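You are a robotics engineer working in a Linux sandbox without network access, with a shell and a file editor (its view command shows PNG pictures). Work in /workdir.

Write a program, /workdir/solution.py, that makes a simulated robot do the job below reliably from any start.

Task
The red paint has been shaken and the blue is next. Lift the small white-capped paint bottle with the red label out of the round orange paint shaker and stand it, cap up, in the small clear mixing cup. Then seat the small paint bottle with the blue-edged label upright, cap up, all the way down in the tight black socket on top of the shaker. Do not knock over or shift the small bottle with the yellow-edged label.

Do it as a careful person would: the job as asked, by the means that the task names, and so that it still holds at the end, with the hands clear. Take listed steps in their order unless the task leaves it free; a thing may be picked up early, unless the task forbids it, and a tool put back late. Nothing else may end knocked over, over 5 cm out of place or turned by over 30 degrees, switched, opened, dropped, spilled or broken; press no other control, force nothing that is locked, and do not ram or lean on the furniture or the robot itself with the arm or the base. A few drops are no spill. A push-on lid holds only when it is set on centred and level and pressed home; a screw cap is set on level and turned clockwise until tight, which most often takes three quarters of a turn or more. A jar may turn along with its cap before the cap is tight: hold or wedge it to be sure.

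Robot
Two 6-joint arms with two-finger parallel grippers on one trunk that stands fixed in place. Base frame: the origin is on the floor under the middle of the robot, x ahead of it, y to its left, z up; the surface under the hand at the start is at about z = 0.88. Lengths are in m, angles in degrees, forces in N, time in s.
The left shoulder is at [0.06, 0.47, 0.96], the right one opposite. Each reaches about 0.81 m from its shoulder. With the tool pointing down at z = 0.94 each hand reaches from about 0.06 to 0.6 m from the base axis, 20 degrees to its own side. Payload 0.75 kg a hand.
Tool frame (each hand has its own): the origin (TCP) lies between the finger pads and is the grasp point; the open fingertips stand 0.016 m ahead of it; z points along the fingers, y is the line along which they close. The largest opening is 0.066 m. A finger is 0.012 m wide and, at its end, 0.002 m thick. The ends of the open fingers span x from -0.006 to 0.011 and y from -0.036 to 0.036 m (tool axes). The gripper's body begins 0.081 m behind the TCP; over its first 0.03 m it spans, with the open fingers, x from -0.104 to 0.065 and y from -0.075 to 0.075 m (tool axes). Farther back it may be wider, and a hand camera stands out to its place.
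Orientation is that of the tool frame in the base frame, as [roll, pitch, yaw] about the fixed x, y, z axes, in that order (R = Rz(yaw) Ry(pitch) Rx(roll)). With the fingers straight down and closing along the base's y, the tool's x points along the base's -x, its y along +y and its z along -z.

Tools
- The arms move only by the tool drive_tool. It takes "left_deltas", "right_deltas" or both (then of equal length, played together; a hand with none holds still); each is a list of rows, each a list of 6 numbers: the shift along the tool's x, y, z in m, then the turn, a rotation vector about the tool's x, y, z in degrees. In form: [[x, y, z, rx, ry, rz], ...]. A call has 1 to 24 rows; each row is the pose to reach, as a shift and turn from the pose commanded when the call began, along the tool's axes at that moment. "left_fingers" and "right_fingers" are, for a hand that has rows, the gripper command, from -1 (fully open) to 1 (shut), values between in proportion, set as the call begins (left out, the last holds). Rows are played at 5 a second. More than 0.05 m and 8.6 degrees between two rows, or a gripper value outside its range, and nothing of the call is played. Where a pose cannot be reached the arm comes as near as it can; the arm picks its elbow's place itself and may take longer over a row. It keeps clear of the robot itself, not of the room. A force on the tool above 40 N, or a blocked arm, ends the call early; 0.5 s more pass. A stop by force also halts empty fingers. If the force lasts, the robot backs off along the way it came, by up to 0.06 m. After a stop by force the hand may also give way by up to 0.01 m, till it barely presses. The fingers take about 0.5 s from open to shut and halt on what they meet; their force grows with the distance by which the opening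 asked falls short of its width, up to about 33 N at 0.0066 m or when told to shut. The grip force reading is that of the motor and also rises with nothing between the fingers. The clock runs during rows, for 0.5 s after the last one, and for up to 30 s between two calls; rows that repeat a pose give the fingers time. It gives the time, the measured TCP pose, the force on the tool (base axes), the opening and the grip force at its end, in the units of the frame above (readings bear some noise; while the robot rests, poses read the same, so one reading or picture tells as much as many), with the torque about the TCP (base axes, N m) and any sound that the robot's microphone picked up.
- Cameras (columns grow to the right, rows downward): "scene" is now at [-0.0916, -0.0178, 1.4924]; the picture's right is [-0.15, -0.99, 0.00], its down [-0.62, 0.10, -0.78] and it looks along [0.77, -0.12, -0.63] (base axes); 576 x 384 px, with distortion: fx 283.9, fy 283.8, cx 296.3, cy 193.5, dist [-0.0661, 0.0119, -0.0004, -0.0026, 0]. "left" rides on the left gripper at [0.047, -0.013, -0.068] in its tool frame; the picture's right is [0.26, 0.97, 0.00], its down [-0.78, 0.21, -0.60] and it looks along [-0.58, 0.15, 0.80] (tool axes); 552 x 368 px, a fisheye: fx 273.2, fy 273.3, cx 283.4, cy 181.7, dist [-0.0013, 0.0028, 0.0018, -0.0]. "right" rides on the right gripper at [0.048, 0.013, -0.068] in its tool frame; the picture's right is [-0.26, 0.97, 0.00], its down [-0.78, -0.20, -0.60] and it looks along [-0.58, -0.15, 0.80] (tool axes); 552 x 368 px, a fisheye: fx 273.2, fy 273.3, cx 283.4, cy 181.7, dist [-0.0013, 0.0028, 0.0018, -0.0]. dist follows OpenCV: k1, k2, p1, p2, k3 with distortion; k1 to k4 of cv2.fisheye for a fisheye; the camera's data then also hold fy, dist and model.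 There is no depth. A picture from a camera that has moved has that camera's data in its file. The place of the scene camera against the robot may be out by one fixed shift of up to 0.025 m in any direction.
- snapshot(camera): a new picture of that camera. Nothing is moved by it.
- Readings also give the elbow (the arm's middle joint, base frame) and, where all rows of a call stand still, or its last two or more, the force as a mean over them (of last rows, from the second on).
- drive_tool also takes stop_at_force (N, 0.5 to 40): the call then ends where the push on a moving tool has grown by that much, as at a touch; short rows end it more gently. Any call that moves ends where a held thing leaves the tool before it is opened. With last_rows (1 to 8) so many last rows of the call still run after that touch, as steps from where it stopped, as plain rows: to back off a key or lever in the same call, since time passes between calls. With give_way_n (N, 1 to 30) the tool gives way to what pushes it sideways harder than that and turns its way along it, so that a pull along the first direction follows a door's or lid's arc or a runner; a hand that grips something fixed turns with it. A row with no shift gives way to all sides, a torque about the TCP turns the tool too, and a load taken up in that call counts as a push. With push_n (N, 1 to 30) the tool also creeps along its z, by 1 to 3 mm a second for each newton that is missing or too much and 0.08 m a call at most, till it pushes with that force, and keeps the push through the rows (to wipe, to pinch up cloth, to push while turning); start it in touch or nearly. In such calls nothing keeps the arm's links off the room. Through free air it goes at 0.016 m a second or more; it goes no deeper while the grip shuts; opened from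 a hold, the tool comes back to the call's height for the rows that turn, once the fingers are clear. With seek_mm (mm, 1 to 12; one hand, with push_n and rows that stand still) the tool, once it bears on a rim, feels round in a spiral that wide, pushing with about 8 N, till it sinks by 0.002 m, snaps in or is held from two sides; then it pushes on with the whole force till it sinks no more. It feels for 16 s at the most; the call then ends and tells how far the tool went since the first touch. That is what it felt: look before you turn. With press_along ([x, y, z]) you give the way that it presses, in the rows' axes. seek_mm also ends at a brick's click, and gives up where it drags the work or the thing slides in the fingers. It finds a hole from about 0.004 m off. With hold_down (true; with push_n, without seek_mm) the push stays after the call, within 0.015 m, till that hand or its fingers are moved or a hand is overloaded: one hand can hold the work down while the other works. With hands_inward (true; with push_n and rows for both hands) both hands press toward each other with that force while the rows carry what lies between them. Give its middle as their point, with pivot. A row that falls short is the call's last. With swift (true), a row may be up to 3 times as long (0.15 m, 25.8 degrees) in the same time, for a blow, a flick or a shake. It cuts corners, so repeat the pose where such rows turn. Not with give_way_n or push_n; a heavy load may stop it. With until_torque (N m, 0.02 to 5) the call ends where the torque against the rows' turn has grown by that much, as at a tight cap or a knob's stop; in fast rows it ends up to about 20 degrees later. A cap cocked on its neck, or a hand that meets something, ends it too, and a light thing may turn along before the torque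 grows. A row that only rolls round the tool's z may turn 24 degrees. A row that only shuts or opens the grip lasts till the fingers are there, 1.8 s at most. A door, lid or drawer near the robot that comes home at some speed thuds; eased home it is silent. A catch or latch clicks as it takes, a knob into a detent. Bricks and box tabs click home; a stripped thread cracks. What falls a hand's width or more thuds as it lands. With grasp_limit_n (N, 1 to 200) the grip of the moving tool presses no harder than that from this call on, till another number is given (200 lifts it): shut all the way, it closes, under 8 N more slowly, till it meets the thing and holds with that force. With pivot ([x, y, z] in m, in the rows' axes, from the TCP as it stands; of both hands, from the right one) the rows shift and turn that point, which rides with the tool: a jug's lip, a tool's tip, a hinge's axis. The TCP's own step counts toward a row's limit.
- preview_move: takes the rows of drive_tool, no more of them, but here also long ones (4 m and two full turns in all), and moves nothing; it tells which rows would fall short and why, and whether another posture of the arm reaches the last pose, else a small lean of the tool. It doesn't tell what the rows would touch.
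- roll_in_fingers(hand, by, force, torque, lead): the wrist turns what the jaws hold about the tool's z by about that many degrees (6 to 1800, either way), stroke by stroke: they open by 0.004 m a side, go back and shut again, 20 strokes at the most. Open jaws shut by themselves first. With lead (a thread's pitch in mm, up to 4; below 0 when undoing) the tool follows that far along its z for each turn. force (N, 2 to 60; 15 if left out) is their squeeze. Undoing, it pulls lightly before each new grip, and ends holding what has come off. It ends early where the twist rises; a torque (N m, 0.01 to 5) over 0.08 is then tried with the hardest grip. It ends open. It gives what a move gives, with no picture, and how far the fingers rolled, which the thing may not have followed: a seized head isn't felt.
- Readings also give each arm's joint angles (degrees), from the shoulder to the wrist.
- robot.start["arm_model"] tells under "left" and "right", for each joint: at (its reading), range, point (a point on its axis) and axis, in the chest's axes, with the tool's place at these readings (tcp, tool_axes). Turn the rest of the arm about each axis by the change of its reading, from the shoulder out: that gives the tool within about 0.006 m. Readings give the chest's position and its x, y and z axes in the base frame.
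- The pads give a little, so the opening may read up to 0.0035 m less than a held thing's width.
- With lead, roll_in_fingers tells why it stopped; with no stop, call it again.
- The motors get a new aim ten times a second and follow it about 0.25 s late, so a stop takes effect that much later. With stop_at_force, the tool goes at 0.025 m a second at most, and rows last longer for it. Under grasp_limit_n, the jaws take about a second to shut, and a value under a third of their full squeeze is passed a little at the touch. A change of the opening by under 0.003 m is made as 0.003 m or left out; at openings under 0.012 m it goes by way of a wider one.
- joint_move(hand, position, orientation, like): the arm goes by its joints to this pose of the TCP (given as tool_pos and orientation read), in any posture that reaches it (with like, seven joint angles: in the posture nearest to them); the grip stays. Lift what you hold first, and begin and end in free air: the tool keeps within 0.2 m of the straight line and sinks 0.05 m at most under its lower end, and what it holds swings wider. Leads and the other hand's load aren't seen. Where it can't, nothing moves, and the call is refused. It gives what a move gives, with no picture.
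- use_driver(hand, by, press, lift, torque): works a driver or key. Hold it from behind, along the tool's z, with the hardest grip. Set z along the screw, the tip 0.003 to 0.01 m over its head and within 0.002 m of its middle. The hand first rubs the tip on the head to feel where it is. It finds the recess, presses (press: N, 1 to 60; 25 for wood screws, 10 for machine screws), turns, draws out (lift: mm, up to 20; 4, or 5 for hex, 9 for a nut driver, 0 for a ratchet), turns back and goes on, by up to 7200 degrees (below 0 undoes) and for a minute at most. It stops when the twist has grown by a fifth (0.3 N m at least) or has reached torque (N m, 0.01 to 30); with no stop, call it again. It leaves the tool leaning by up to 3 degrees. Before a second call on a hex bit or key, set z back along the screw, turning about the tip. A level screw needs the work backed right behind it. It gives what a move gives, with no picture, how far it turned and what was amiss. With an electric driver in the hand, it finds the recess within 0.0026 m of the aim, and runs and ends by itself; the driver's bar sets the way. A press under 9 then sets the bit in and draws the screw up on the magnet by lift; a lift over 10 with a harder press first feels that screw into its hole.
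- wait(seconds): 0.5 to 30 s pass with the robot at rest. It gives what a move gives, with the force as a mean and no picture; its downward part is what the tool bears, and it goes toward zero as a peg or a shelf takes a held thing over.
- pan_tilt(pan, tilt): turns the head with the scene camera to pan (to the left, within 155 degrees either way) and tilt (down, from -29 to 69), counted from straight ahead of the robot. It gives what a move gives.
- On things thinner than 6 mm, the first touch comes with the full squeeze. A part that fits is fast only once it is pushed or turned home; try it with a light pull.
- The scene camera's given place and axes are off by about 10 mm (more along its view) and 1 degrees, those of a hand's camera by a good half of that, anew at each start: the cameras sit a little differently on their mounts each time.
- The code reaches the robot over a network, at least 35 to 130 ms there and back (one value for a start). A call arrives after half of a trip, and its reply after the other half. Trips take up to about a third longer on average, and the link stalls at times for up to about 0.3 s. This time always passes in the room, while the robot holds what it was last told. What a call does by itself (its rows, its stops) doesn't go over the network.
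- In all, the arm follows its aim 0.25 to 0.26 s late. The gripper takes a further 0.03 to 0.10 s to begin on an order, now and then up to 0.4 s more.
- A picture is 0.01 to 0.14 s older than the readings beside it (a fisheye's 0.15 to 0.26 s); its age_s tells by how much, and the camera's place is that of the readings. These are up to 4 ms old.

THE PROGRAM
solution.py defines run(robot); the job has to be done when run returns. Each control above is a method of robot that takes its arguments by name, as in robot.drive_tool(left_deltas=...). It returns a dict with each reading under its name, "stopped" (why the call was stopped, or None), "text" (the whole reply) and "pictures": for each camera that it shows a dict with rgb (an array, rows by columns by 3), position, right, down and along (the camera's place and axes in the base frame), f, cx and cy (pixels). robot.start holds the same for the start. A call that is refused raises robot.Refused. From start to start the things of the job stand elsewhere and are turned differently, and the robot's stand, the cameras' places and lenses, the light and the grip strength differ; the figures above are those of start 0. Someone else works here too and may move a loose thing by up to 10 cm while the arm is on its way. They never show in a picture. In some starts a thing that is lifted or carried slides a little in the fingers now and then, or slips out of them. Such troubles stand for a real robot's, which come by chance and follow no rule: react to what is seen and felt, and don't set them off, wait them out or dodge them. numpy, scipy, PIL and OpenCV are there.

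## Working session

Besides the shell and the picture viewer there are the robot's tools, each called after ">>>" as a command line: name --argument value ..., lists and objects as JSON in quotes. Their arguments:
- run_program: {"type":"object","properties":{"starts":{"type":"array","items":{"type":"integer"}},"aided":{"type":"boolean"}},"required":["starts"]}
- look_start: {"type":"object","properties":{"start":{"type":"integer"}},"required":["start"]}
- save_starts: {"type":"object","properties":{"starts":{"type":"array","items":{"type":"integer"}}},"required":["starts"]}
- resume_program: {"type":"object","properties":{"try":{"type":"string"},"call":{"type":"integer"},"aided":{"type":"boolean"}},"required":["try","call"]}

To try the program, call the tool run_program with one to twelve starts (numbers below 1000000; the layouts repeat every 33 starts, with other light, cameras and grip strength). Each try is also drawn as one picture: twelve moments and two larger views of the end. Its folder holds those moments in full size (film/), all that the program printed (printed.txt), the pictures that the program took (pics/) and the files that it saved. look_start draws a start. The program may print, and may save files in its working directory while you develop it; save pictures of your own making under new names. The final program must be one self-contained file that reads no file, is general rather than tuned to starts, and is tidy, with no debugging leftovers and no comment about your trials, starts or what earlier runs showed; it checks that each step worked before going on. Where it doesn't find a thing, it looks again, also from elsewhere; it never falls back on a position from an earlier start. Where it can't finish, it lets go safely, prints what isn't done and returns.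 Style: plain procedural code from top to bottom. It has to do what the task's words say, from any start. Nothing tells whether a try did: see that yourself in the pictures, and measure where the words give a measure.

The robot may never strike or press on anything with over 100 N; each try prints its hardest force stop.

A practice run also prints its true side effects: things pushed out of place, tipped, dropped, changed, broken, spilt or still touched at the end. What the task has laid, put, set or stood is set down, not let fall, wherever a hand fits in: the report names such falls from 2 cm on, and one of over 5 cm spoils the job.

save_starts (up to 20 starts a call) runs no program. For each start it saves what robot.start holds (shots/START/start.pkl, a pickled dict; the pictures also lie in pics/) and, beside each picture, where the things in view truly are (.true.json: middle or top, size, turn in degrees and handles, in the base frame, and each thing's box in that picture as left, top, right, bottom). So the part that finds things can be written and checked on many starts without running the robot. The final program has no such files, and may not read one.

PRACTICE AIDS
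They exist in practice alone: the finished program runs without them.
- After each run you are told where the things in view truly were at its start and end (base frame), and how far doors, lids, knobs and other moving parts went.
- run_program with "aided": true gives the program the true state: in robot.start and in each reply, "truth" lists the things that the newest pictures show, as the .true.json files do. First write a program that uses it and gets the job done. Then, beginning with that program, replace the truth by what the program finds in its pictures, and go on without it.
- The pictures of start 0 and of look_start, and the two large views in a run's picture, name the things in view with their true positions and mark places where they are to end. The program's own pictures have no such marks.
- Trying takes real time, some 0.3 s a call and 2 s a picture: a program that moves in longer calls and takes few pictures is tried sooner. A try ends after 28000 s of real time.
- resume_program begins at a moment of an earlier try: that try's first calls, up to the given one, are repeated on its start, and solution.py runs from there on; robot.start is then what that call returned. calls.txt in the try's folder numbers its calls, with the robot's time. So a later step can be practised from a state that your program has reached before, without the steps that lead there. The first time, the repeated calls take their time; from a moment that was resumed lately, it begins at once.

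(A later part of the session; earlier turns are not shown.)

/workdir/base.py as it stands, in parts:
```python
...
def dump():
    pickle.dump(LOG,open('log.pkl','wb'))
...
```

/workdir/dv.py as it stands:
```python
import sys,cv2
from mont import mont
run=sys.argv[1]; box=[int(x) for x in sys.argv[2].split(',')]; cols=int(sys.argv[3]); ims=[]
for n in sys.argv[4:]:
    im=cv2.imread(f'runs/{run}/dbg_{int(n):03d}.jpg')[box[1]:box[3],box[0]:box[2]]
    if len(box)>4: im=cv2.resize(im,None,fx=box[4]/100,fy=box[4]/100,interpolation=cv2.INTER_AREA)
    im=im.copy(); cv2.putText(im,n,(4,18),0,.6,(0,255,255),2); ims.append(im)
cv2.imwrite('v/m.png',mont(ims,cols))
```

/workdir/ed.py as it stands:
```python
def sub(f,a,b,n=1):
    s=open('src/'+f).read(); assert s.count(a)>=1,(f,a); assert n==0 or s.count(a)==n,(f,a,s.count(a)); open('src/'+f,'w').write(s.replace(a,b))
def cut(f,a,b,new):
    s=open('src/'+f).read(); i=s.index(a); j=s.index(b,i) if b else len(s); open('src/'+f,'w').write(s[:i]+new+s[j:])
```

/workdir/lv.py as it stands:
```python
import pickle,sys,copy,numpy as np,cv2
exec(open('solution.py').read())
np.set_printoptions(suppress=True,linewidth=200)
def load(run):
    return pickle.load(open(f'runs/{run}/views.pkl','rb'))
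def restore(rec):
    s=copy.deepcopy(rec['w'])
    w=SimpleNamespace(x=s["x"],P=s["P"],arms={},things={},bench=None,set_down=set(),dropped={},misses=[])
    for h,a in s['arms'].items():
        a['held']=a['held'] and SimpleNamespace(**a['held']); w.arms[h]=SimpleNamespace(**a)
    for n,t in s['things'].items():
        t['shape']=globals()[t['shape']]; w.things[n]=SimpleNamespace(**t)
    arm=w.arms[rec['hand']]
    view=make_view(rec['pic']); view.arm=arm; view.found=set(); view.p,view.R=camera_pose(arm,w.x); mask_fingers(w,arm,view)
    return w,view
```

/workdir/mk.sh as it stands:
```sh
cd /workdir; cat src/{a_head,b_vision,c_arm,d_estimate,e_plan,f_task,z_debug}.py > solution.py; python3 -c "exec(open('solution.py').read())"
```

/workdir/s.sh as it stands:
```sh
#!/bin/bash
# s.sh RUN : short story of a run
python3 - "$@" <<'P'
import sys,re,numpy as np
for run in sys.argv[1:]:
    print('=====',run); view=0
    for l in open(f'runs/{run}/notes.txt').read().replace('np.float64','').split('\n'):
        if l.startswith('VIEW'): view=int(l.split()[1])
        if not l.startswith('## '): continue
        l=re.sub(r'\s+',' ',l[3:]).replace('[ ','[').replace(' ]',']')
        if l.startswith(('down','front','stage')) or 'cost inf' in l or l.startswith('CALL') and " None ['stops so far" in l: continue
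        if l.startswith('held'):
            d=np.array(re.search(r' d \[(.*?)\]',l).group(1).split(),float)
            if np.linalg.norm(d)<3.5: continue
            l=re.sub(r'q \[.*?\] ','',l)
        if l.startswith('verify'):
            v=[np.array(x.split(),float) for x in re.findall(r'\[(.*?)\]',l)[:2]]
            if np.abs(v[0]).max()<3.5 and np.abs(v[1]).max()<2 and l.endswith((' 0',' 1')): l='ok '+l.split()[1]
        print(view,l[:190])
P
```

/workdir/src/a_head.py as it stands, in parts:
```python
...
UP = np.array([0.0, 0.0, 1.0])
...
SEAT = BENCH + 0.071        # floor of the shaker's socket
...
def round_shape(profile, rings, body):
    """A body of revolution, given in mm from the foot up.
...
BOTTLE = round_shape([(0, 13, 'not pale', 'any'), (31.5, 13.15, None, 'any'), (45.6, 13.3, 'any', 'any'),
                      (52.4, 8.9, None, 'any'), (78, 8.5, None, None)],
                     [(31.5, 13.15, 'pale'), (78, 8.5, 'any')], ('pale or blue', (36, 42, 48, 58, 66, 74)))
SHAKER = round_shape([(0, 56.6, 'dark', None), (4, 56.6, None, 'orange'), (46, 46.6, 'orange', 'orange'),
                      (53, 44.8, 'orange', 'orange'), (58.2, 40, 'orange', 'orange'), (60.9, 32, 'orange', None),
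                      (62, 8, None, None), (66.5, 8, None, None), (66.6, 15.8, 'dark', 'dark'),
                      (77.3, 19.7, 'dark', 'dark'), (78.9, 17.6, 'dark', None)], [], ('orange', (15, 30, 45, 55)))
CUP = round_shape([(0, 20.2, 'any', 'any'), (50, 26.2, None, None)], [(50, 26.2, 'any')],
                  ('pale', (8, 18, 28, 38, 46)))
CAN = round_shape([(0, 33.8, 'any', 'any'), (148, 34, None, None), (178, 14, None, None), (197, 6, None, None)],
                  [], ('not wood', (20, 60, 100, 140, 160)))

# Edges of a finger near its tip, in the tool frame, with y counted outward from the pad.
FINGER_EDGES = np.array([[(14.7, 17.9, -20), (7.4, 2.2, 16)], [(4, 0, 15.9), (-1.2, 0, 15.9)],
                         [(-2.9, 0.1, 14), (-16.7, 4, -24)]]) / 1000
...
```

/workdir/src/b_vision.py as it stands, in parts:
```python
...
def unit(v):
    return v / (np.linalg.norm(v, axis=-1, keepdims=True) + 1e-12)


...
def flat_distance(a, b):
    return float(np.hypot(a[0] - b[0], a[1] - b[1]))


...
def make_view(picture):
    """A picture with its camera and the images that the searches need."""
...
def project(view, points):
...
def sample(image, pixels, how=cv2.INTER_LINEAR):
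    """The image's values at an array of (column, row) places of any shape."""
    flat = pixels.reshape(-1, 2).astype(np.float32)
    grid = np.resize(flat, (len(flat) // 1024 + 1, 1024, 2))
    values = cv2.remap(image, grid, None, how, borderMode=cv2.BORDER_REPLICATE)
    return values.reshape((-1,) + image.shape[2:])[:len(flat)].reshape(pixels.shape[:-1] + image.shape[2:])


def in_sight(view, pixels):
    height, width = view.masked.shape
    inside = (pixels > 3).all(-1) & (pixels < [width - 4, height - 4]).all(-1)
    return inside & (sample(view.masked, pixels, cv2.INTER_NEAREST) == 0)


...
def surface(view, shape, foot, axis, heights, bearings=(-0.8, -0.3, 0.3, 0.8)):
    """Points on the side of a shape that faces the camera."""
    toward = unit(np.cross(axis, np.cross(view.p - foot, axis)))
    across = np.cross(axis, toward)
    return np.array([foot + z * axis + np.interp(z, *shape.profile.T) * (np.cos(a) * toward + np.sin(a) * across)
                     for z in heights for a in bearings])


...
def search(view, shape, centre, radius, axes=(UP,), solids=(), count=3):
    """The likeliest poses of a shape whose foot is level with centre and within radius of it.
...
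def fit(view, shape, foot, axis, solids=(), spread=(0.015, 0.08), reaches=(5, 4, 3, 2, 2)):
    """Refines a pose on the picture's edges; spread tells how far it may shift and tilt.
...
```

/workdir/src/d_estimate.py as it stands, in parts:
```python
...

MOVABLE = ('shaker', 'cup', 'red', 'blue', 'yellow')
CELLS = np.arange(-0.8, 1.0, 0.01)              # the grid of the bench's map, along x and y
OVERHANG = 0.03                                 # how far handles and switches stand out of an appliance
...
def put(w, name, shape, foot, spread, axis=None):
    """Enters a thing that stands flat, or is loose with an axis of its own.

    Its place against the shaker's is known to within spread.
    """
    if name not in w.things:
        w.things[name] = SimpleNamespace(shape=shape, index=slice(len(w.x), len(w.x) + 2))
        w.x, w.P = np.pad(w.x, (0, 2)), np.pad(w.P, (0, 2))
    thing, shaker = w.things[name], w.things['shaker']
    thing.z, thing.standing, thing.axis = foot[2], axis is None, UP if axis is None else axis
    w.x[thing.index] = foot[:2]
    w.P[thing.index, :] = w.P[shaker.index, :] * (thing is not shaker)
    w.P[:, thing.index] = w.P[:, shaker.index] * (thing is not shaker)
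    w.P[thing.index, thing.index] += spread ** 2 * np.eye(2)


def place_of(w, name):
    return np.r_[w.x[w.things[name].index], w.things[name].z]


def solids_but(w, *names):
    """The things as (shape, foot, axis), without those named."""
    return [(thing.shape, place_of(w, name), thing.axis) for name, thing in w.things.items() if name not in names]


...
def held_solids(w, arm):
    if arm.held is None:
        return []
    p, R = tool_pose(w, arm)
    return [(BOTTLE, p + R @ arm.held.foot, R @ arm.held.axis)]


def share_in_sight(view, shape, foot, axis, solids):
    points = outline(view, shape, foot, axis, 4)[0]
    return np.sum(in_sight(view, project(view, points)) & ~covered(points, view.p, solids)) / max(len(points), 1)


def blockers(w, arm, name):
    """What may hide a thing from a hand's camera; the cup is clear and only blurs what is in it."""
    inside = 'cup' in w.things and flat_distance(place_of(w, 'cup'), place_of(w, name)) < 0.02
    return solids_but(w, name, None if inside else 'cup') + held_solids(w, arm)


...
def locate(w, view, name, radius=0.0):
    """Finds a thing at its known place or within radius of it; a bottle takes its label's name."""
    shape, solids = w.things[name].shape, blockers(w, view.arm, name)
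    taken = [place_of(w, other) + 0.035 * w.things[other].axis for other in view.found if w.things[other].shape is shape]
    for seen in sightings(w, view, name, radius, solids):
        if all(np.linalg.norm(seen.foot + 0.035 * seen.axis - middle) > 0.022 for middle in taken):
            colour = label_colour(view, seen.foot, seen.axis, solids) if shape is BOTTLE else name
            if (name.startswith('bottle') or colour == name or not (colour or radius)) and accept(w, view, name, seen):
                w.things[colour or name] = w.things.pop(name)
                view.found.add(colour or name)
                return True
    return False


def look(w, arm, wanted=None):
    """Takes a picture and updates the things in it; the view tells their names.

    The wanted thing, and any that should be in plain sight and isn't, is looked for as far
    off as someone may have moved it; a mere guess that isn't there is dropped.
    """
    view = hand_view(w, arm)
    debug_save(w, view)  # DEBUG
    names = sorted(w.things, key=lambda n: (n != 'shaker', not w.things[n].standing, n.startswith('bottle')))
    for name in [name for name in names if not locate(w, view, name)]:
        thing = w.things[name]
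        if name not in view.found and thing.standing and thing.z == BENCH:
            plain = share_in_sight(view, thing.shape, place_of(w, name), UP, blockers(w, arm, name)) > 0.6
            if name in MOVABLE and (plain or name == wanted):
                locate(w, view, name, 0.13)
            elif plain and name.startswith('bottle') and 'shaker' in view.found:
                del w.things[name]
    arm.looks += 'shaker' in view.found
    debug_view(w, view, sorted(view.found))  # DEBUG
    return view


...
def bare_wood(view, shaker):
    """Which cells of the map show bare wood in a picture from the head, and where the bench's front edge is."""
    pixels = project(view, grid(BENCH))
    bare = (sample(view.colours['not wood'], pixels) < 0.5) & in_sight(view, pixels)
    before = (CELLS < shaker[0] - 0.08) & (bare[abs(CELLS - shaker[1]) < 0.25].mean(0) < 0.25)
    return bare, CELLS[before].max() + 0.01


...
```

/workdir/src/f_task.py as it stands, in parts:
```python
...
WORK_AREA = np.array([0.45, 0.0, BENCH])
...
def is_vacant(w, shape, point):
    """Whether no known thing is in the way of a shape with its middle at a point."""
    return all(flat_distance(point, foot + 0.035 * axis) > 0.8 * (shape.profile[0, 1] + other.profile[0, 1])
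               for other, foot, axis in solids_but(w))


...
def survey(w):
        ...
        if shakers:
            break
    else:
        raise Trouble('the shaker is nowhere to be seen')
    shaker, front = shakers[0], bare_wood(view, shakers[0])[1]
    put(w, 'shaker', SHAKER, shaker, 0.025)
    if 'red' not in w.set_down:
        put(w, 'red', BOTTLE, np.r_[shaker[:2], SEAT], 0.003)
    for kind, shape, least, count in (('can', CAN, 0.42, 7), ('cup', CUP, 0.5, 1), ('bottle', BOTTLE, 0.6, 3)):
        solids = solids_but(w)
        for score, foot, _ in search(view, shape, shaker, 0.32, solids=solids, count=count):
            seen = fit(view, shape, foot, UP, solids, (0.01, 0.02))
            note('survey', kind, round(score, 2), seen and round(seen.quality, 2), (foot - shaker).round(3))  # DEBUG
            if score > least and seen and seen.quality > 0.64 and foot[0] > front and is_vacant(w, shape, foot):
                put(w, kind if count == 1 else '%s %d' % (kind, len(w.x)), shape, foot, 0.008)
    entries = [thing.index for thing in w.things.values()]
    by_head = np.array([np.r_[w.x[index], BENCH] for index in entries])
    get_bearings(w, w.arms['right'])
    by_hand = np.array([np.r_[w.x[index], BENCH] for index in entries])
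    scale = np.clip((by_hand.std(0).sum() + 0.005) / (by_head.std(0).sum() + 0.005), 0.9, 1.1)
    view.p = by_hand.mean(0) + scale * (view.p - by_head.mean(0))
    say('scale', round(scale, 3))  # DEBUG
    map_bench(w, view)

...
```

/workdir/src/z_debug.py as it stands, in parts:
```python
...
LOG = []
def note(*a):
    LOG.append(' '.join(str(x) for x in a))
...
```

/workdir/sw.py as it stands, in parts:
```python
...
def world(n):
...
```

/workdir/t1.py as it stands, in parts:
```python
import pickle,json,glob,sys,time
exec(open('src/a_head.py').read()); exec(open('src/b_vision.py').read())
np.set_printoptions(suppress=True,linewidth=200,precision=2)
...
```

```bash
cd /workdir && sed 's/np.float64//g' runs/021_start63/notes.txt | grep -v '^travel\|can 2' | head -48 | cut -c1-190; ./s.sh 021_start7 | cut -c1-200; grep -h '## scale\|## front' runs/021*/notes.txt | cut -c1-14 | paste -sd' '
```

```text
survey can 0.76 0.73 [-0.027  0.269  0.   ]
survey can 0.66 0.56 [-0.005  0.35   0.   ]
survey can 0.65 0.78 [-0.038  0.167  0.   ]
survey can 0.62 0.68 [-0.097  0.161  0.   ]
survey can 0.61 0.59 [0.038 0.29  0.   ]
survey can 0.48 0.49 [-0.35  -0.038  0.   ]
survey can 0.46 0.54 [ 0.194 -0.285  0.   ]
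survey cup 0.86 0.62 [-0.151  0.156  0.   ]
survey bottle 0.76 0.94 [-0.134 -0.     0.   ]
survey bottle 0.76 0.97 [-0.14  -0.065  0.   ]
survey bottle 0.56 None [0.043 0.269 0.   ]
cand shaker 0.0 score 0.74 [ 0.585 -0.052  0.88 ] 0.95 False
absorb shaker chi 3.1 q 0.95 seen 0.90 d 0.33 [-49.7   5.   -0.4   1.7   2.7]
direct red ((0.89), (0.82))
absorb red chi 1.8 q 0.89 seen 0.82 d 0.28 [-1.9 -1.   1.3  0.7 -1.8]
direct bottle 28 ((0.33), (0.57))
cand bottle 28 0.0 score 0.54 [ 0.482 -0.059  0.88 ] 0.79 None
absorb bottle 28 chi 6.5 q 0.79 seen 0.83 d 0.28 [20.2  8.4 -2.1  0.1 -0.1]
direct bottle 30 None
VIEW 1 ['bottle 28', 'red', 'shaker'] off [-0.2  0.2 -0.2 -2.1 -0.7 -1.4]
direct shaker ((0.96), (0.9))
absorb shaker chi 1.2 q 0.96 seen 0.90 d 0.31 [-0.7  1.6  4.9  0.6 -0.3]
direct red ((0.81), (0.83))
absorb red chi 2.3 q 0.81 seen 0.83 d 0.27 [-1.4 -0.5  1.5  0.1 -2. ]
direct bottle 30 ((0.07), (0.29))
cand bottle 30 0.0 score 0.74 [ 0.472 -0.117  0.88 ] 0.95 None
absorb bottle 30 chi 9.3 q 0.95 seen 0.58 d 0.22 [22.   7.4  1.1  0.1 -0.7]
direct bottle 28 ((0.95), (0.59))
absorb bottle 28 chi 0.5 q 0.95 seen 0.59 d 0.23 [ 0.4 -0.3  0.1  0.3 -0.4]
VIEW 2 ['bottle 28', 'bottle 30', 'red', 'shaker'] off [-0.4  0.3 -0.2 -1.2 -0.6 -2.5]
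## scale 0.947
direct shaker ((0.96), (0.81))
absorb shaker chi 0.4 q 0.96 seen 0.81 d 0.24 [-2.3  0.6  0.2  0.1  0.1]
direct red ((0.9), (0.84))
absorb red chi 1.2 q 0.90 seen 0.84 d 0.19 [-0.6 -0.2  0.6  0.2 -0.9]
direct bottle 30 None
direct bottle 28 None
VIEW 3 ['red', 'shaker'] off [-0.5  0.2 -0.1 -1.2 -0.8 -2.6]
direct shaker ((0.98), (0.6))
absorb shaker chi 0.4 q 0.97 seen 0.60 d 0.31 [ 0.3 -1.9 -0.7 -0.2  0.3]
direct red None
direct bottle 30 ((0.87), (1.0))
absorb bottle 30 chi 0.1 q 0.87 seen 1.00 d 0.22 [ 0.1 -0.1  0.6 -0.1 -0. ]
direct bottle 28 ((0.92), (1.0))
absorb bottle 28 chi 0.2 q 0.92 seen 1.00 d 0.23 [ 0.1 -0.3 -0.1  0.1  0. ]
direct shaker ((0.96), (0.94))
absorb shaker chi 0.4 q 0.96 seen 0.94 d 0.38 [-0.1 -0.8 -0.9 -0.4  0.3]
direct red ((0.8), (0.84))
===== 021_start7
2 scale 0.986
4 plan red right cost 0.4 of 14 1 pitch 55 hang 0.071 swing 0 from [0.58 -0.147 0.951] [0. 0. 1.] to cup [0.46 -0.07 0.88] [0. 0. 1.]
7 pick red miss [-0.4 0. 0.6] gap 0.0158 shifted [0. 0.4 -2.7] TRUE [0.58, -0.15, 0.986] tilt 0 [0.581 -0.147 0.988]
7 DROP red [0.579 -0.153 0.976]
7 TROUBLE the bottle slipped out of the fingers
17 TROUBLE no arm can take the red bottle to the cup
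19 TROUBLE no arm can take the red bottle to the cup
23 TROUBLE no arm can take the red bottle to the cup
27 TROUBLE no arm can take the red bottle to the cup
## scale 0.98 ## front 0.173 ## scale 0.989 ## front 0.181 ## scale 1.0 ## front 0.182 ## scale 0.976 ## front 0.186 ## scale 0.947 ## front 0.203 ## scale 0.986 ## front 0.181
```

```bash
cd /workdir && export OMP_NUM_THREADS=1 OPENBLAS_NUM_THREADS=1 && nproc && python3 - <<'E'
import glob,pickle,cv2,numpy as np
D=[]
for f in sorted(glob.glob('runs/0*/calls.pkl')):
    try: st,calls=pickle.load(open(f,'rb'))
    except Exception: continue
    for n,kw,r in calls:
        if n=='snapshot' and kw.get('camera')=='scene':
            if abs(r['head pan, tilt'][1]-42)<2: D.append((f.split('/')[1],r['pictures']['scene']))
            break
pickle.dump(D,open('S.pkl','wb')); print(len(D),len({d[0].split('start')[1] for d in D}))
p=dict(D)['021_start63']; a=p['rgb'][90:260,170:400,::-1]
p2=dict(D)['020_start5050']; b=p2['rgb'][90:260,170:400,::-1]
cv2.imwrite('v/m.png',cv2.resize(np.hstack([a,b]),None,fx=2.4,fy=2.4,interpolation=cv2.INTER_CUBIC))
E
```

```text
1Traceback (most recent call last):
  File "<stdin>", line 8, in <module>
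KeyError: 'head pan, tilt'
```

View /workdir/v/m.png

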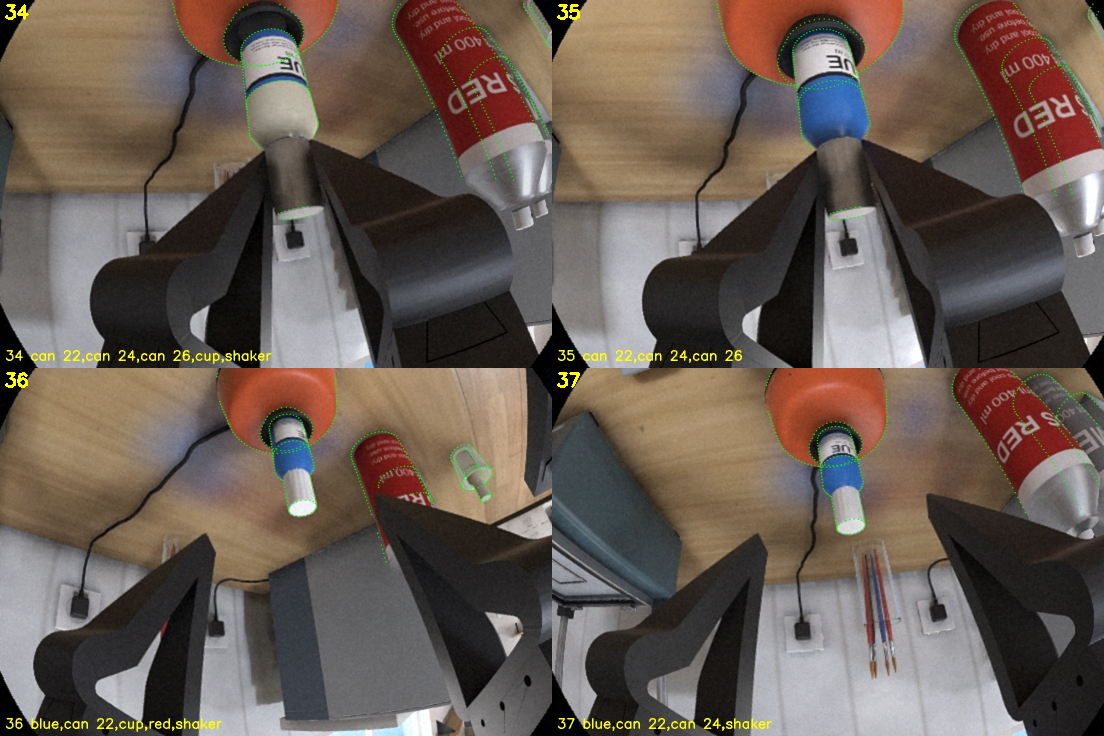

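```bash
cd /workdir && export OMP_NUM_THREADS=1 OPENBLAS_NUM_THREADS=1 && python3 - <<'E'
import glob,pickle,cv2,numpy as np
D=[]
for f in sorted(glob.glob('runs/0*/calls.pkl')):
    try: st,calls=pickle.load(open(f,'rb'))
    except Exception: continue
    for n,kw,r in calls:
        if n=='snapshot' and kw.get('camera')=='scene':
            p=r['pictures']['scene']
            if abs(np.degrees(np.arcsin(-p['along'][2]))-42)<3 and abs(p['along'][1])<.05: D.append((f.split('/')[1],p))
            break
pickle.dump(D,open('S.pkl','wb')); print(len(D),len({d[0].split('start')[1] for d in D}))
p=dict(D)['021_start63']; a=p['rgb'][110:260,190:360,::-1]
p2=dict(D)['020_start5050']; b=p2['rgb'][110:260,190:360,::-1]
cv2.imwrite('v/m.png',cv2.resize(np.hstack([a,b]),None,fx=3,fy=3,interpolation=cv2.INTER_CUBIC))
E
```

```text
66 46
```

View /workdir/v/m.png

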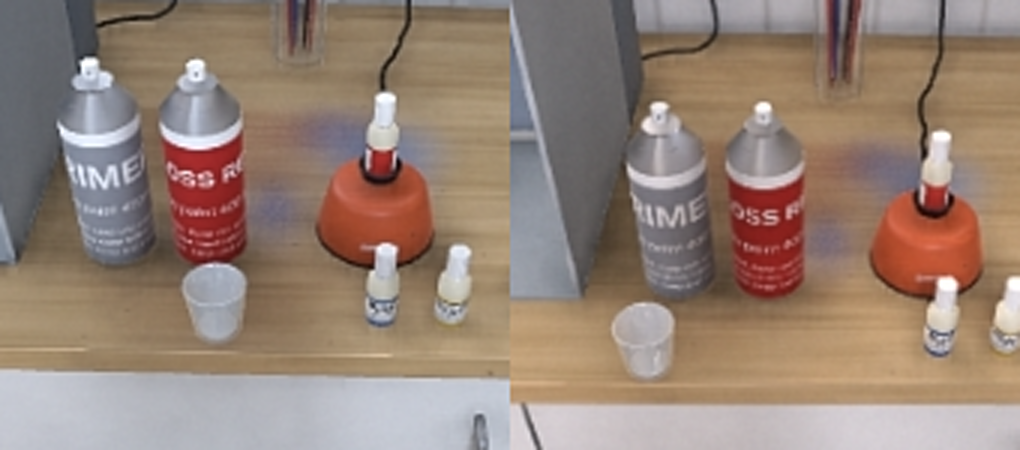

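```bash
cd /workdir && export OMP_NUM_THREADS=1 OPENBLAS_NUM_THREADS=1 && cat > t7.py <<'E'
from lv import *
zs=np.arange(125,200,1.0); prof=[]; sil=[]
for run in ('020_start5050','020_start2017','020_start4242','019_start64','019_start57'):
    for rec in load(run)[3:]:
        w,view=restore(rec)
        for n,t in w.things.items():
            if t.shape is not CAN: continue
            f=place_of(w,n); d=f-place_of(w,'shaker')
            if abs(d[1]-.155)>.02: continue
            s=fit(view,CAN,f,UP,solids_but(w,n)+held_solids(w,view.arm),(0.003,0.01))
            if not s or s.quality<.9 or s.seen<.6: continue
            pts=surface(view,CAN,s.foot,s.axis,zs/1000,(-.5,0,.5)); px=project(view,pts)
            if not in_sight(view,px).all(): continue
            prof.append(sample(view.opponent,px).reshape(len(zs),3,3).mean(1))
            tw=unit(np.cross(s.axis,np.cross(view.p-s.foot,s.axis))); ac=np.cross(s.axis,tw)
            Z,Rr=np.meshgrid(np.arange(205,120,-.25)/1000,np.arange(-45,45,.25)/1000,indexing='ij')
            el=np.degrees(np.arctan2(view.p[2]-1.04,flat_distance(view.p,f)))
            sil.append((abs(el),sample(view.rgb,project(view,s.foot+Z[...,None]*s.axis+Rr[...,None]*ac))))
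P=np.median(prof,0); print(len(prof)); print([(int(z),int(p[0]),int(p[1])) for z,p in zip(zs,P)][:34])
sil.sort(key=lambda s:s[0]); ims=[]
for el,im in sil[:3]:
    im=(im[:,:,::-1]*255).astype(np.uint8).copy()
    for z,r in CAN.profile[1:]*1000:
        for sg in (-1,1): cv2.circle(im,(int((45+sg*r)*4),int((205-z)*4)),2,(0,255,0),-1)
    ims.append(im); print(round(el))
cv2.imwrite('v/m.png',np.hstack(ims))
E
python3 t7.py
```

```text
19
[(125, 22, 31), (126, 22, 31), (127, 22, 31), (128, 22, 31), (129, 22, 31), (130, 22, 30), (131, 23, 28), (132, 24, 27), (133, 27, 23), (134, 44, 15), (135, 56, 7), (136, 56, 4), (137, 57, 4), (138, 57, 4), (139, 57, 4), (140, 59, 4), (141, 60, 4), (142, 60, 3), (143, 60, 3), (144, 60, 3), (145, 60, 3), (146, 57, 2), (147, 56, 1), (148, 54, 1), (149, 55, 1), (150, 55, 1), (151, 56, 1), (152, 56, 1), (153, 56, 1), (154, 56, 1), (155, 57, 1), (156, 56, 1), (157, 57, 1), (158, 57, 1)]
1
3
4
```

View /workdir/v/m.png

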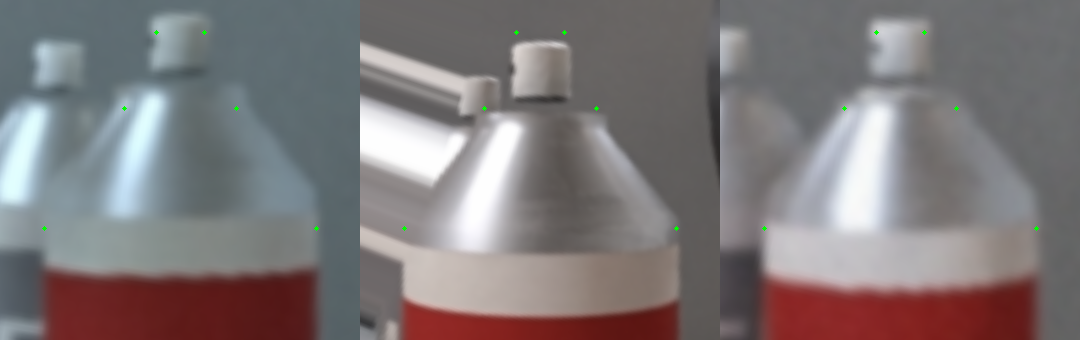

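```bash
cd /workdir && export OMP_NUM_THREADS=1 OPENBLAS_NUM_THREADS=1 && cat > t8.py <<'E'
import sys; sys.argv=sys.argv[:1]
from sw import *
import sw
D=pickle.load(open('S.pkl','rb'))
NEW=round_shape([(0,33.8,'any','any'),(152,33.8,None,'any'),(177,15.5,None,None),(197,7,None,None)],[(133.5,33.8,'pale')],('not wood',(20,60,100,140,160)))
seenst=set(); R={k:[] for k in ('old','new','cup','bottle')}
for run,p in D:
    n=int(run.split('start')[1])
    if n in seenst and run!='021_start63': continue
    seenst.add(n); t=world(n%33); view=make_view(p)
    sc,s,_=search(view,SHAKER,WORK_AREA,0.45,count=1)[0]; front=bare_wood(view,s)[1]
    solids=[(SHAKER,s,UP),(BOTTLE,np.r_[s[:2],SEAT],UP)]
    rel={k:place_of(t,k)-place_of(t,'shaker') for k in t.things}
    for key,shape,names,count in (('old',CAN,('can 1','can 2'),7),('new',NEW,('can 1','can 2'),7),('cup',CUP,('cup',),3),('bottle',BOTTLE,('blue','yellow'),4)):
        for score,foot,_ in search(view,shape,s,0.32,solids=solids,count=count):
            if foot[0]<front: continue
            f=fit(view,shape,foot,UP,solids,(0.01,0.02)); e=min(flat_distance(foot-s,rel[k]) for k in names)
            R[key].append((e,score,f.quality if f else 0,n,*(foot-s)[:2],sc))
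pickle.dump(R,open('R.pkl','wb')); print(len(seenst)+1,'shaker score min',min(r[-1] for r in R['cup']))
for k,v in R.items():
    v=np.array(v); real=v[v[:,0]<.033]; ph=v[v[:,0]>=.033]
    print(k,'real',len(real),'score',np.percentile(real[:,1],[0,5,50]).round(2),'q',np.percentile(real[:,2],[0,5,50]).round(2),'sum',np.sort(real[:,1]+real[:,2])[:4].round(2),'err',np.percentile(real[:,0],[50,90,100]).round(3))
    print('   phantoms',[(int(r[3]),*r[[1,2,4,5]].round(2).tolist()) for r in ph[np.argsort(-ph[:,1]-ph[:,2])][:5]])
E
time python3 t8.py
```

```text
47 shaker score min 0.6640994433607149
old real 94 score [0.62 0.66 0.77] q [0.71 0.76 0.91] sum [1.36 1.43 1.47 1.47] err [0.01  0.017 0.029]
   phantoms [(57, 0.66, 0.87, -0.01, 0.33), (3, 0.66, 0.85, -0.01, 0.33), (12345, 0.66, 0.84, 0.01, 0.33), (30, 0.62, 0.89, -0.02, 0.33), (64, 0.6, 0.9, 0.01, 0.33)]
new real 94 score [0.65 0.69 0.77] q [0.52 0.68 0.93] sum [1.19 1.2  1.4  1.43] err [0.01  0.018 0.029]
   phantoms [(57, 0.49, 0.71, -0.02, 0.33), (3, 0.52, 0.64, -0.01, 0.33), (64, 0.48, 0.68, 0.01, 0.33), (5050, 0.49, 0.64, 0.02, 0.34), (25, 0.47, 0.66, -0.07, 0.24)]
cup real 47 score [0.74 0.75 0.83] q [0.67 0.72 0.81] sum [1.52 1.52 1.53 1.54] err [0.007 0.013 0.026]
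   phantoms [(26, 0.57, 0.71, -0.04, 0.25), (22, 0.64, 0.62, 0.15, 0.3), (8128, 0.53, 0.69, -0.04, 0.26), (21, 0.51, 0.7, 0.01, 0.26), (60, 0.56, 0.66, -0.04, 0.26)]
bottle real 94 score [0.6  0.65 0.76] q [0.82 0.85 0.91] sum [1.47 1.51 1.52 1.52] err [0.005 0.008 0.025]
   phantoms [(9, 0.66, 0.94, 0.11, -0.02), (61, 0.6, 0.94, 0.11, -0.03), (62, 0.56, 0.94, 0.11, -0.02), (22, 0.57, 0.88, 0.11, -0.02), (2017, 0.58, 0.84, 0.11, -0.02)]
real	1m49.522s
user	1m49.038s
sys	0m0.508s
```

```bash
cd /workdir && python3 - <<'E'
import pickle,numpy as np
R=pickle.load(open('R.pkl','rb'))
for k in ('new','cup','bottle'):
    v=np.array(R[k]); ph=v[v[:,0]>=.033]; real=v[v[:,0]<.033]
    print(k,[(int(r[3]),*r[[1,2,4,5]].round(2).tolist()) for r in ph[np.argsort(-ph[:,1])][:(22 if k=='bottle' else 6)]])
    print('  low real',[(int(r[3]),*r[[1,2,4,5]].round(2).tolist()) for r in real[np.argsort(real[:,1])][:4]])
E
```

```text
new [(60, 0.53, 0.41, -0.07, 0.15), (3, 0.52, 0.64, -0.01, 0.33), (30, 0.52, 0.52, -0.08, 0.15), (60, 0.51, 0.52, 0.03, 0.35), (15, 0.51, 0.32, 0.06, 0.34), (30, 0.51, 0.58, 0.02, 0.34)]
  low real [(35, 0.65, 0.86, -0.03, 0.25), (63, 0.66, 0.53, -0.03, 0.17), (63, 0.67, 0.52, -0.03, 0.17), (30, 0.68, 0.92, -0.02, 0.17)]
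cup [(22, 0.64, 0.62, 0.15, 0.3), (63, 0.62, 0.58, 0.01, 0.29), (8, 0.62, 0.44, 0.14, 0.28), (63, 0.61, 0.55, 0.01, 0.29), (8128, 0.61, 0.5, 0.01, 0.27), (11, 0.61, 0.4, 0.14, 0.29)]
  low real [(4242, 0.74, 0.8, -0.12, 0.19), (26, 0.74, 0.87, -0.15, 0.15), (15, 0.75, 0.78, -0.12, 0.06), (21, 0.77, 0.79, -0.12, 0.16)]
bottle [(27182, 0.71, 0.0, 0.08, -0.02), (15, 0.7, 0.0, 0.09, -0.02), (18, 0.66, 0.0, 0.09, -0.01), (9, 0.66, 0.94, 0.11, -0.02), (11, 0.63, 0.0, 0.09, -0.02), (8, 0.63, 0.0, 0.09, -0.02), (9973, 0.62, 0.0, 0.12, -0.03), (17, 0.62, 0.0, 0.1, -0.01), (30, 0.61, 0.0, 0.12, -0.01), (1, 0.61, 0.0, 0.11, -0.02), (60, 0.61, 0.0, 0.09, -0.01), (4242, 0.61, 0.0, 0.1, -0.01), (57, 0.61, 0.0, 0.11, -0.01), (61, 0.6, 0.94, 0.11, -0.03), (6, 0.6, 0.0, 0.11, -0.02), (16, 0.6, 0.0, 0.09, -0.0), (1000, 0.59, 0.61, 0.11, -0.02), (21, 0.59, 0.0, 0.11, -0.02), (6180, 0.59, 0.0, 0.11, -0.02), (2017, 0.58, 0.84, 0.11, -0.02), (22, 0.57, 0.88, 0.11, -0.02), (64, 0.56, 0.53, 0.11, 0.28)]
  low real [(30, 0.6, 0.88, -0.12, 0.0), (24, 0.62, 0.9, -0.11, 0.0), (4242, 0.63, 0.97, -0.12, 0.0), (4, 0.64, 0.88, -0.12, -0.0)]
```

```bash
cd /workdir && export OMP_NUM_THREADS=1 OPENBLAS_NUM_THREADS=1 && python3 - <<'E'
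from ed import *
cut('a_head.py', "CAN = round_shape", "\n# Edges of a finger", """CAN = round_shape([(0, 33.8, 'any', 'any'), (152, 33.8, None, 'any'), (177, 15.5, None, None), (197, 7, None, None)],
                  [(133.5, 33.8, 'pale')], ('not wood', (20, 60, 100, 140, 160)))
""")
cut('f_task.py', "    for kind, shape, least, count in", "    entries = [", """    for kind, shape, least, count in (('can', CAN, 0.57, 4), ('cup', CUP, 0.5, 1), ('bottle', BOTTLE, 0.52, 4)):
        for score, foot, _ in search(view, shape, shaker, 0.32, solids=solids_but(w), count=count):
            plain = foot[0] > front and share_in_sight(view, shape, foot, UP, solids_but(w)) > 0.5
            note('survey', kind, round(score, 2), plain, (foot - shaker).round(3))  # DEBUG
            if score > least and plain and is_vacant(w, shape, foot):
                put(w, kind if count == 1 else '%s %d' % (kind, len(w.x)), shape, foot, 0.01)
""")
E
bash mk.sh; cat > t9.py <<'E'
from lv import *
import collections
C=collections.Counter(); chi=[]
for run in ('020_start5050','020_start2017','020_start4242','019_start63','019_start57','020_start9973'):
    for i,rec in enumerate(load(run),1):
        w,view=restore(rec); ok=locate(w,view,'shaker')
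        for n,t in list(w.things.items()):
            d=place_of(w,n)-place_of(w,'shaker')
            if t.shape is not CAN: continue
            real=min(abs(d[1]-y) for y in (.155,.24))<.035
            share=share_in_sight(view,CAN,place_of(w,n),UP,blockers(w,view.arm,n)); LOG.clear()
            f=locate(w,view,n); C[real,share>.6,f]+=1
            if real and share>.6 and not f: print(run,i,n,round(share,2),ok,[l[:70] for l in LOG])
            if real: chi+=[(float(l.split()[4]),*np.array(l[l.index('[')+1:-1].split(),float)) for l in LOG if l.startswith('absorb')]
print(sorted(C.items())); chi=np.array(chi); print(np.percentile(chi[:,0],[50,90,99]),np.median(chi[:,1:],0),np.percentile(abs(chi[:,1:]),90,axis=0))
E
python3 t9.py | sed 's/np.float64//g; s/np.//g'
```

```text
019_start57 26 can 22 0.66 True ['direct can 22 ((0.66), (0.81))', 'cand can 22 0.0 score 0.53 [0.499 0.107 0.88 ] 0.7 False', 'absorb can 22 chi 54.2 q 0.70 seen 0.81 d 0.28 [-5.7  2.4  2.3  4.   2']
[((False_, False_, False), 107), ((False_, False_, True), 16), ((False_, True_, False), 9), ((True_, False_, False), 83), ((True_, False_, True), 165), ((True_, True_, False), 1), ((True_, True_, True), 119)]
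[ 2.6   9.4  69.57] [-0.8 -1.3  2.1  0.   0. ] [4.2 7.4 4.9 1.5 1.4]
```

```bash
cd /workdir && export OMP_NUM_THREADS=1 OPENBLAS_NUM_THREADS=1 && cat > t10.py <<'E'
from lv import *
V=[]
for run in ('020_start5050','020_start2017','020_start4242','019_start63','019_start64','020_start9973'):
    for rec in load(run)[3:]:
        w,view=restore(rec)
        if not locate(w,view,'shaker'): continue
        for n,t in w.things.items():
            d=place_of(w,n)-place_of(w,'shaker')
            for y in (.155,.24):
                if t.shape is CAN and abs(d[1]-y)<.03:
                    f=place_of(w,'shaker')+[-.03,y,0]; sol=blockers(w,view.arm,n)
                    if share_in_sight(view,CAN,f,UP,sol)>.5: V.append((view,f,sol))
print(len(V))
for ring,sh,top,r in ((133.5,152,177,33.8),(135,153,178,33.8),(135,153,178,33.2),(135,153,178,33.0),(136.5,154,179,33.0),(135,151,178,33.0)):
    S=round_shape([(0,r,'any','any'),(sh,r,None,'any'),(top,15.5,None,None),(197,7,None,None)],[(ring,r,'pale')],('not wood',(20,60,100,140,160)))
    out=[]
    for view,f,sol in V:
        s=fit(view,S,f,UP,sol,reaches=(8,5,4,3,2,2))
        if s and s.quality>.6: m=s.foot+.04*s.axis-f-.04*UP; out.append((s.quality,*(m*1e3),1e3*m@unit(f+.08*UP-view.p)))
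    out=np.array(out); print(ring,sh,top,r,len(out),out[:,0].mean().round(3),np.median(out[:,1:],0).round(1),out[:,1:].std(0).round(1))
E
python3 t10.py
```

```text
101
133.5 152 177 33.8 101 0.883 [2.1 4.4 2.1 3.5] [2.5 2.5 1.5 2.9]
135 153 178 33.8 101 0.884 [2.1 4.2 0.8 3.9] [2.6 2.5 1.3 2.7]
135 153 178 33.2 101 0.863 [ 0.4  0.6  1.4 -0.3] [2.6 2.4 1.9 3.2]
135 153 178 33.0 101 0.852 [-0.2 -0.1  1.7 -1.5] [2.7 2.5 2.2 3.4]
136.5 154 179 33.0 100 0.851 [ 0.1 -0.   0.4 -0.6] [2.8 2.5 2.4 3.5]
135 151 178 33.0 101 0.858 [-0.2 -0.1  2.1 -1.6] [2.6 2.3 2.  3.1]
```

```bash
cd /workdir && export OMP_NUM_THREADS=1 OPENBLAS_NUM_THREADS=1 && python3 - <<'E'
from ed import *
cut('a_head.py', "CAN = round_shape", "\n# Edges of a finger", """CAN = round_shape([(0, 33.3, 'any', 'any'), (153, 33.3, None, 'any'), (178, 15.5, None, None), (197, 7, None, None)],
                  [(135.5, 33.3, 'pale')], ('not wood', (20, 60, 100, 140, 160)))
""")
sub('d_estimate.py', "MOVABLE = ('shaker', 'cup', 'red', 'blue', 'yellow')\n", "")
sub('d_estimate.py', "SimpleNamespace(shape=shape, index=slice(len(w.x), len(w.x) + 2))", "SimpleNamespace(shape=shape, index=slice(len(w.x), len(w.x) + 2), guess=shape is CAN)")
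sub('d_estimate.py', """                w.things[colour or name] = w.things.pop(name)
""", """                w.things[name].guess = False
                w.things[colour or name] = w.things.pop(name)
""")
sub('d_estimate.py', """            if name in MOVABLE and (plain or name == wanted):
                locate(w, view, name, 0.13)
            elif plain and name.startswith('bottle') and 'shaker' in view.found:
                del w.things[name]
""", """            if (plain or name == wanted) and not name.startswith('bottle'):
                locate(w, view, name, 0.13)
            if plain and 'shaker' in view.found and (thing.guess or name.startswith('bottle')):
                del w.things[name]
""")
s=open('lv.py').read().replace("w.things[n]=SimpleNamespace(**t)","t.setdefault('guess',False); w.things[n]=SimpleNamespace(**t)"); open('lv.py','w').write(s)
E
bash mk.sh; python3 - <<'E'
import pickle,numpy as np
R=pickle.load(open('/workdir/runs/021_start7/views.pkl','rb'))
for i in (8,12,16,len(R)-1):
    r=R[i]; print(i,[(t['centre'],t['tilt'],t.get('turn')) for t in r['truth'] if t['name']=='paint bottle'],{n:(r['w']['x'][t['index']].round(3).tolist(),round(t['z'],3),np.round(t['axis'],2).tolist()) for n,t in r['w']['things'].items() if n in('red','shaker')})
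E
python3 dv.py 021_start7 0,0,1104,736,45 2 8 12 16 17
```

```text
8 [([0.64, 0.029, 0.892], 90, None), ([0.465, -0.15, 0.917], 0, None), ([0.465, -0.21, 0.917], 0, None)] {'shaker': ([0.581, -0.147], np.float64(0.88), [0.0, 0.0, 1.0])}
12 [([0.465, -0.15, 0.917], 0, None), ([0.465, -0.21, 0.917], 0, None)] {'shaker': ([0.58, -0.147], np.float64(0.88), [0.0, 0.0, 1.0])}
16 [([0.64, 0.029, 0.892], 90, None), ([0.465, -0.15, 0.917], 0, None), ([0.465, -0.21, 0.917], 0, None)] {'red': ([0.618, 0.0], np.float64(0.893), [0.59, 0.81, -0.0]), 'shaker': ([0.58, -0.148], np.float64(0.88), [0.0, 0.0, 1.0])}
26 [([0.64, 0.029, 0.892], 90, None), ([0.465, -0.15, 0.917], 0, None), ([0.465, -0.21, 0.917], 0, None)] {'red': ([0.616, 0.001], np.float64(0.893), [0.56, 0.83, -0.0]), 'shaker': ([0.58, -0.148], np.float64(0.88), [0.0, 0.0, 1.0])}
```

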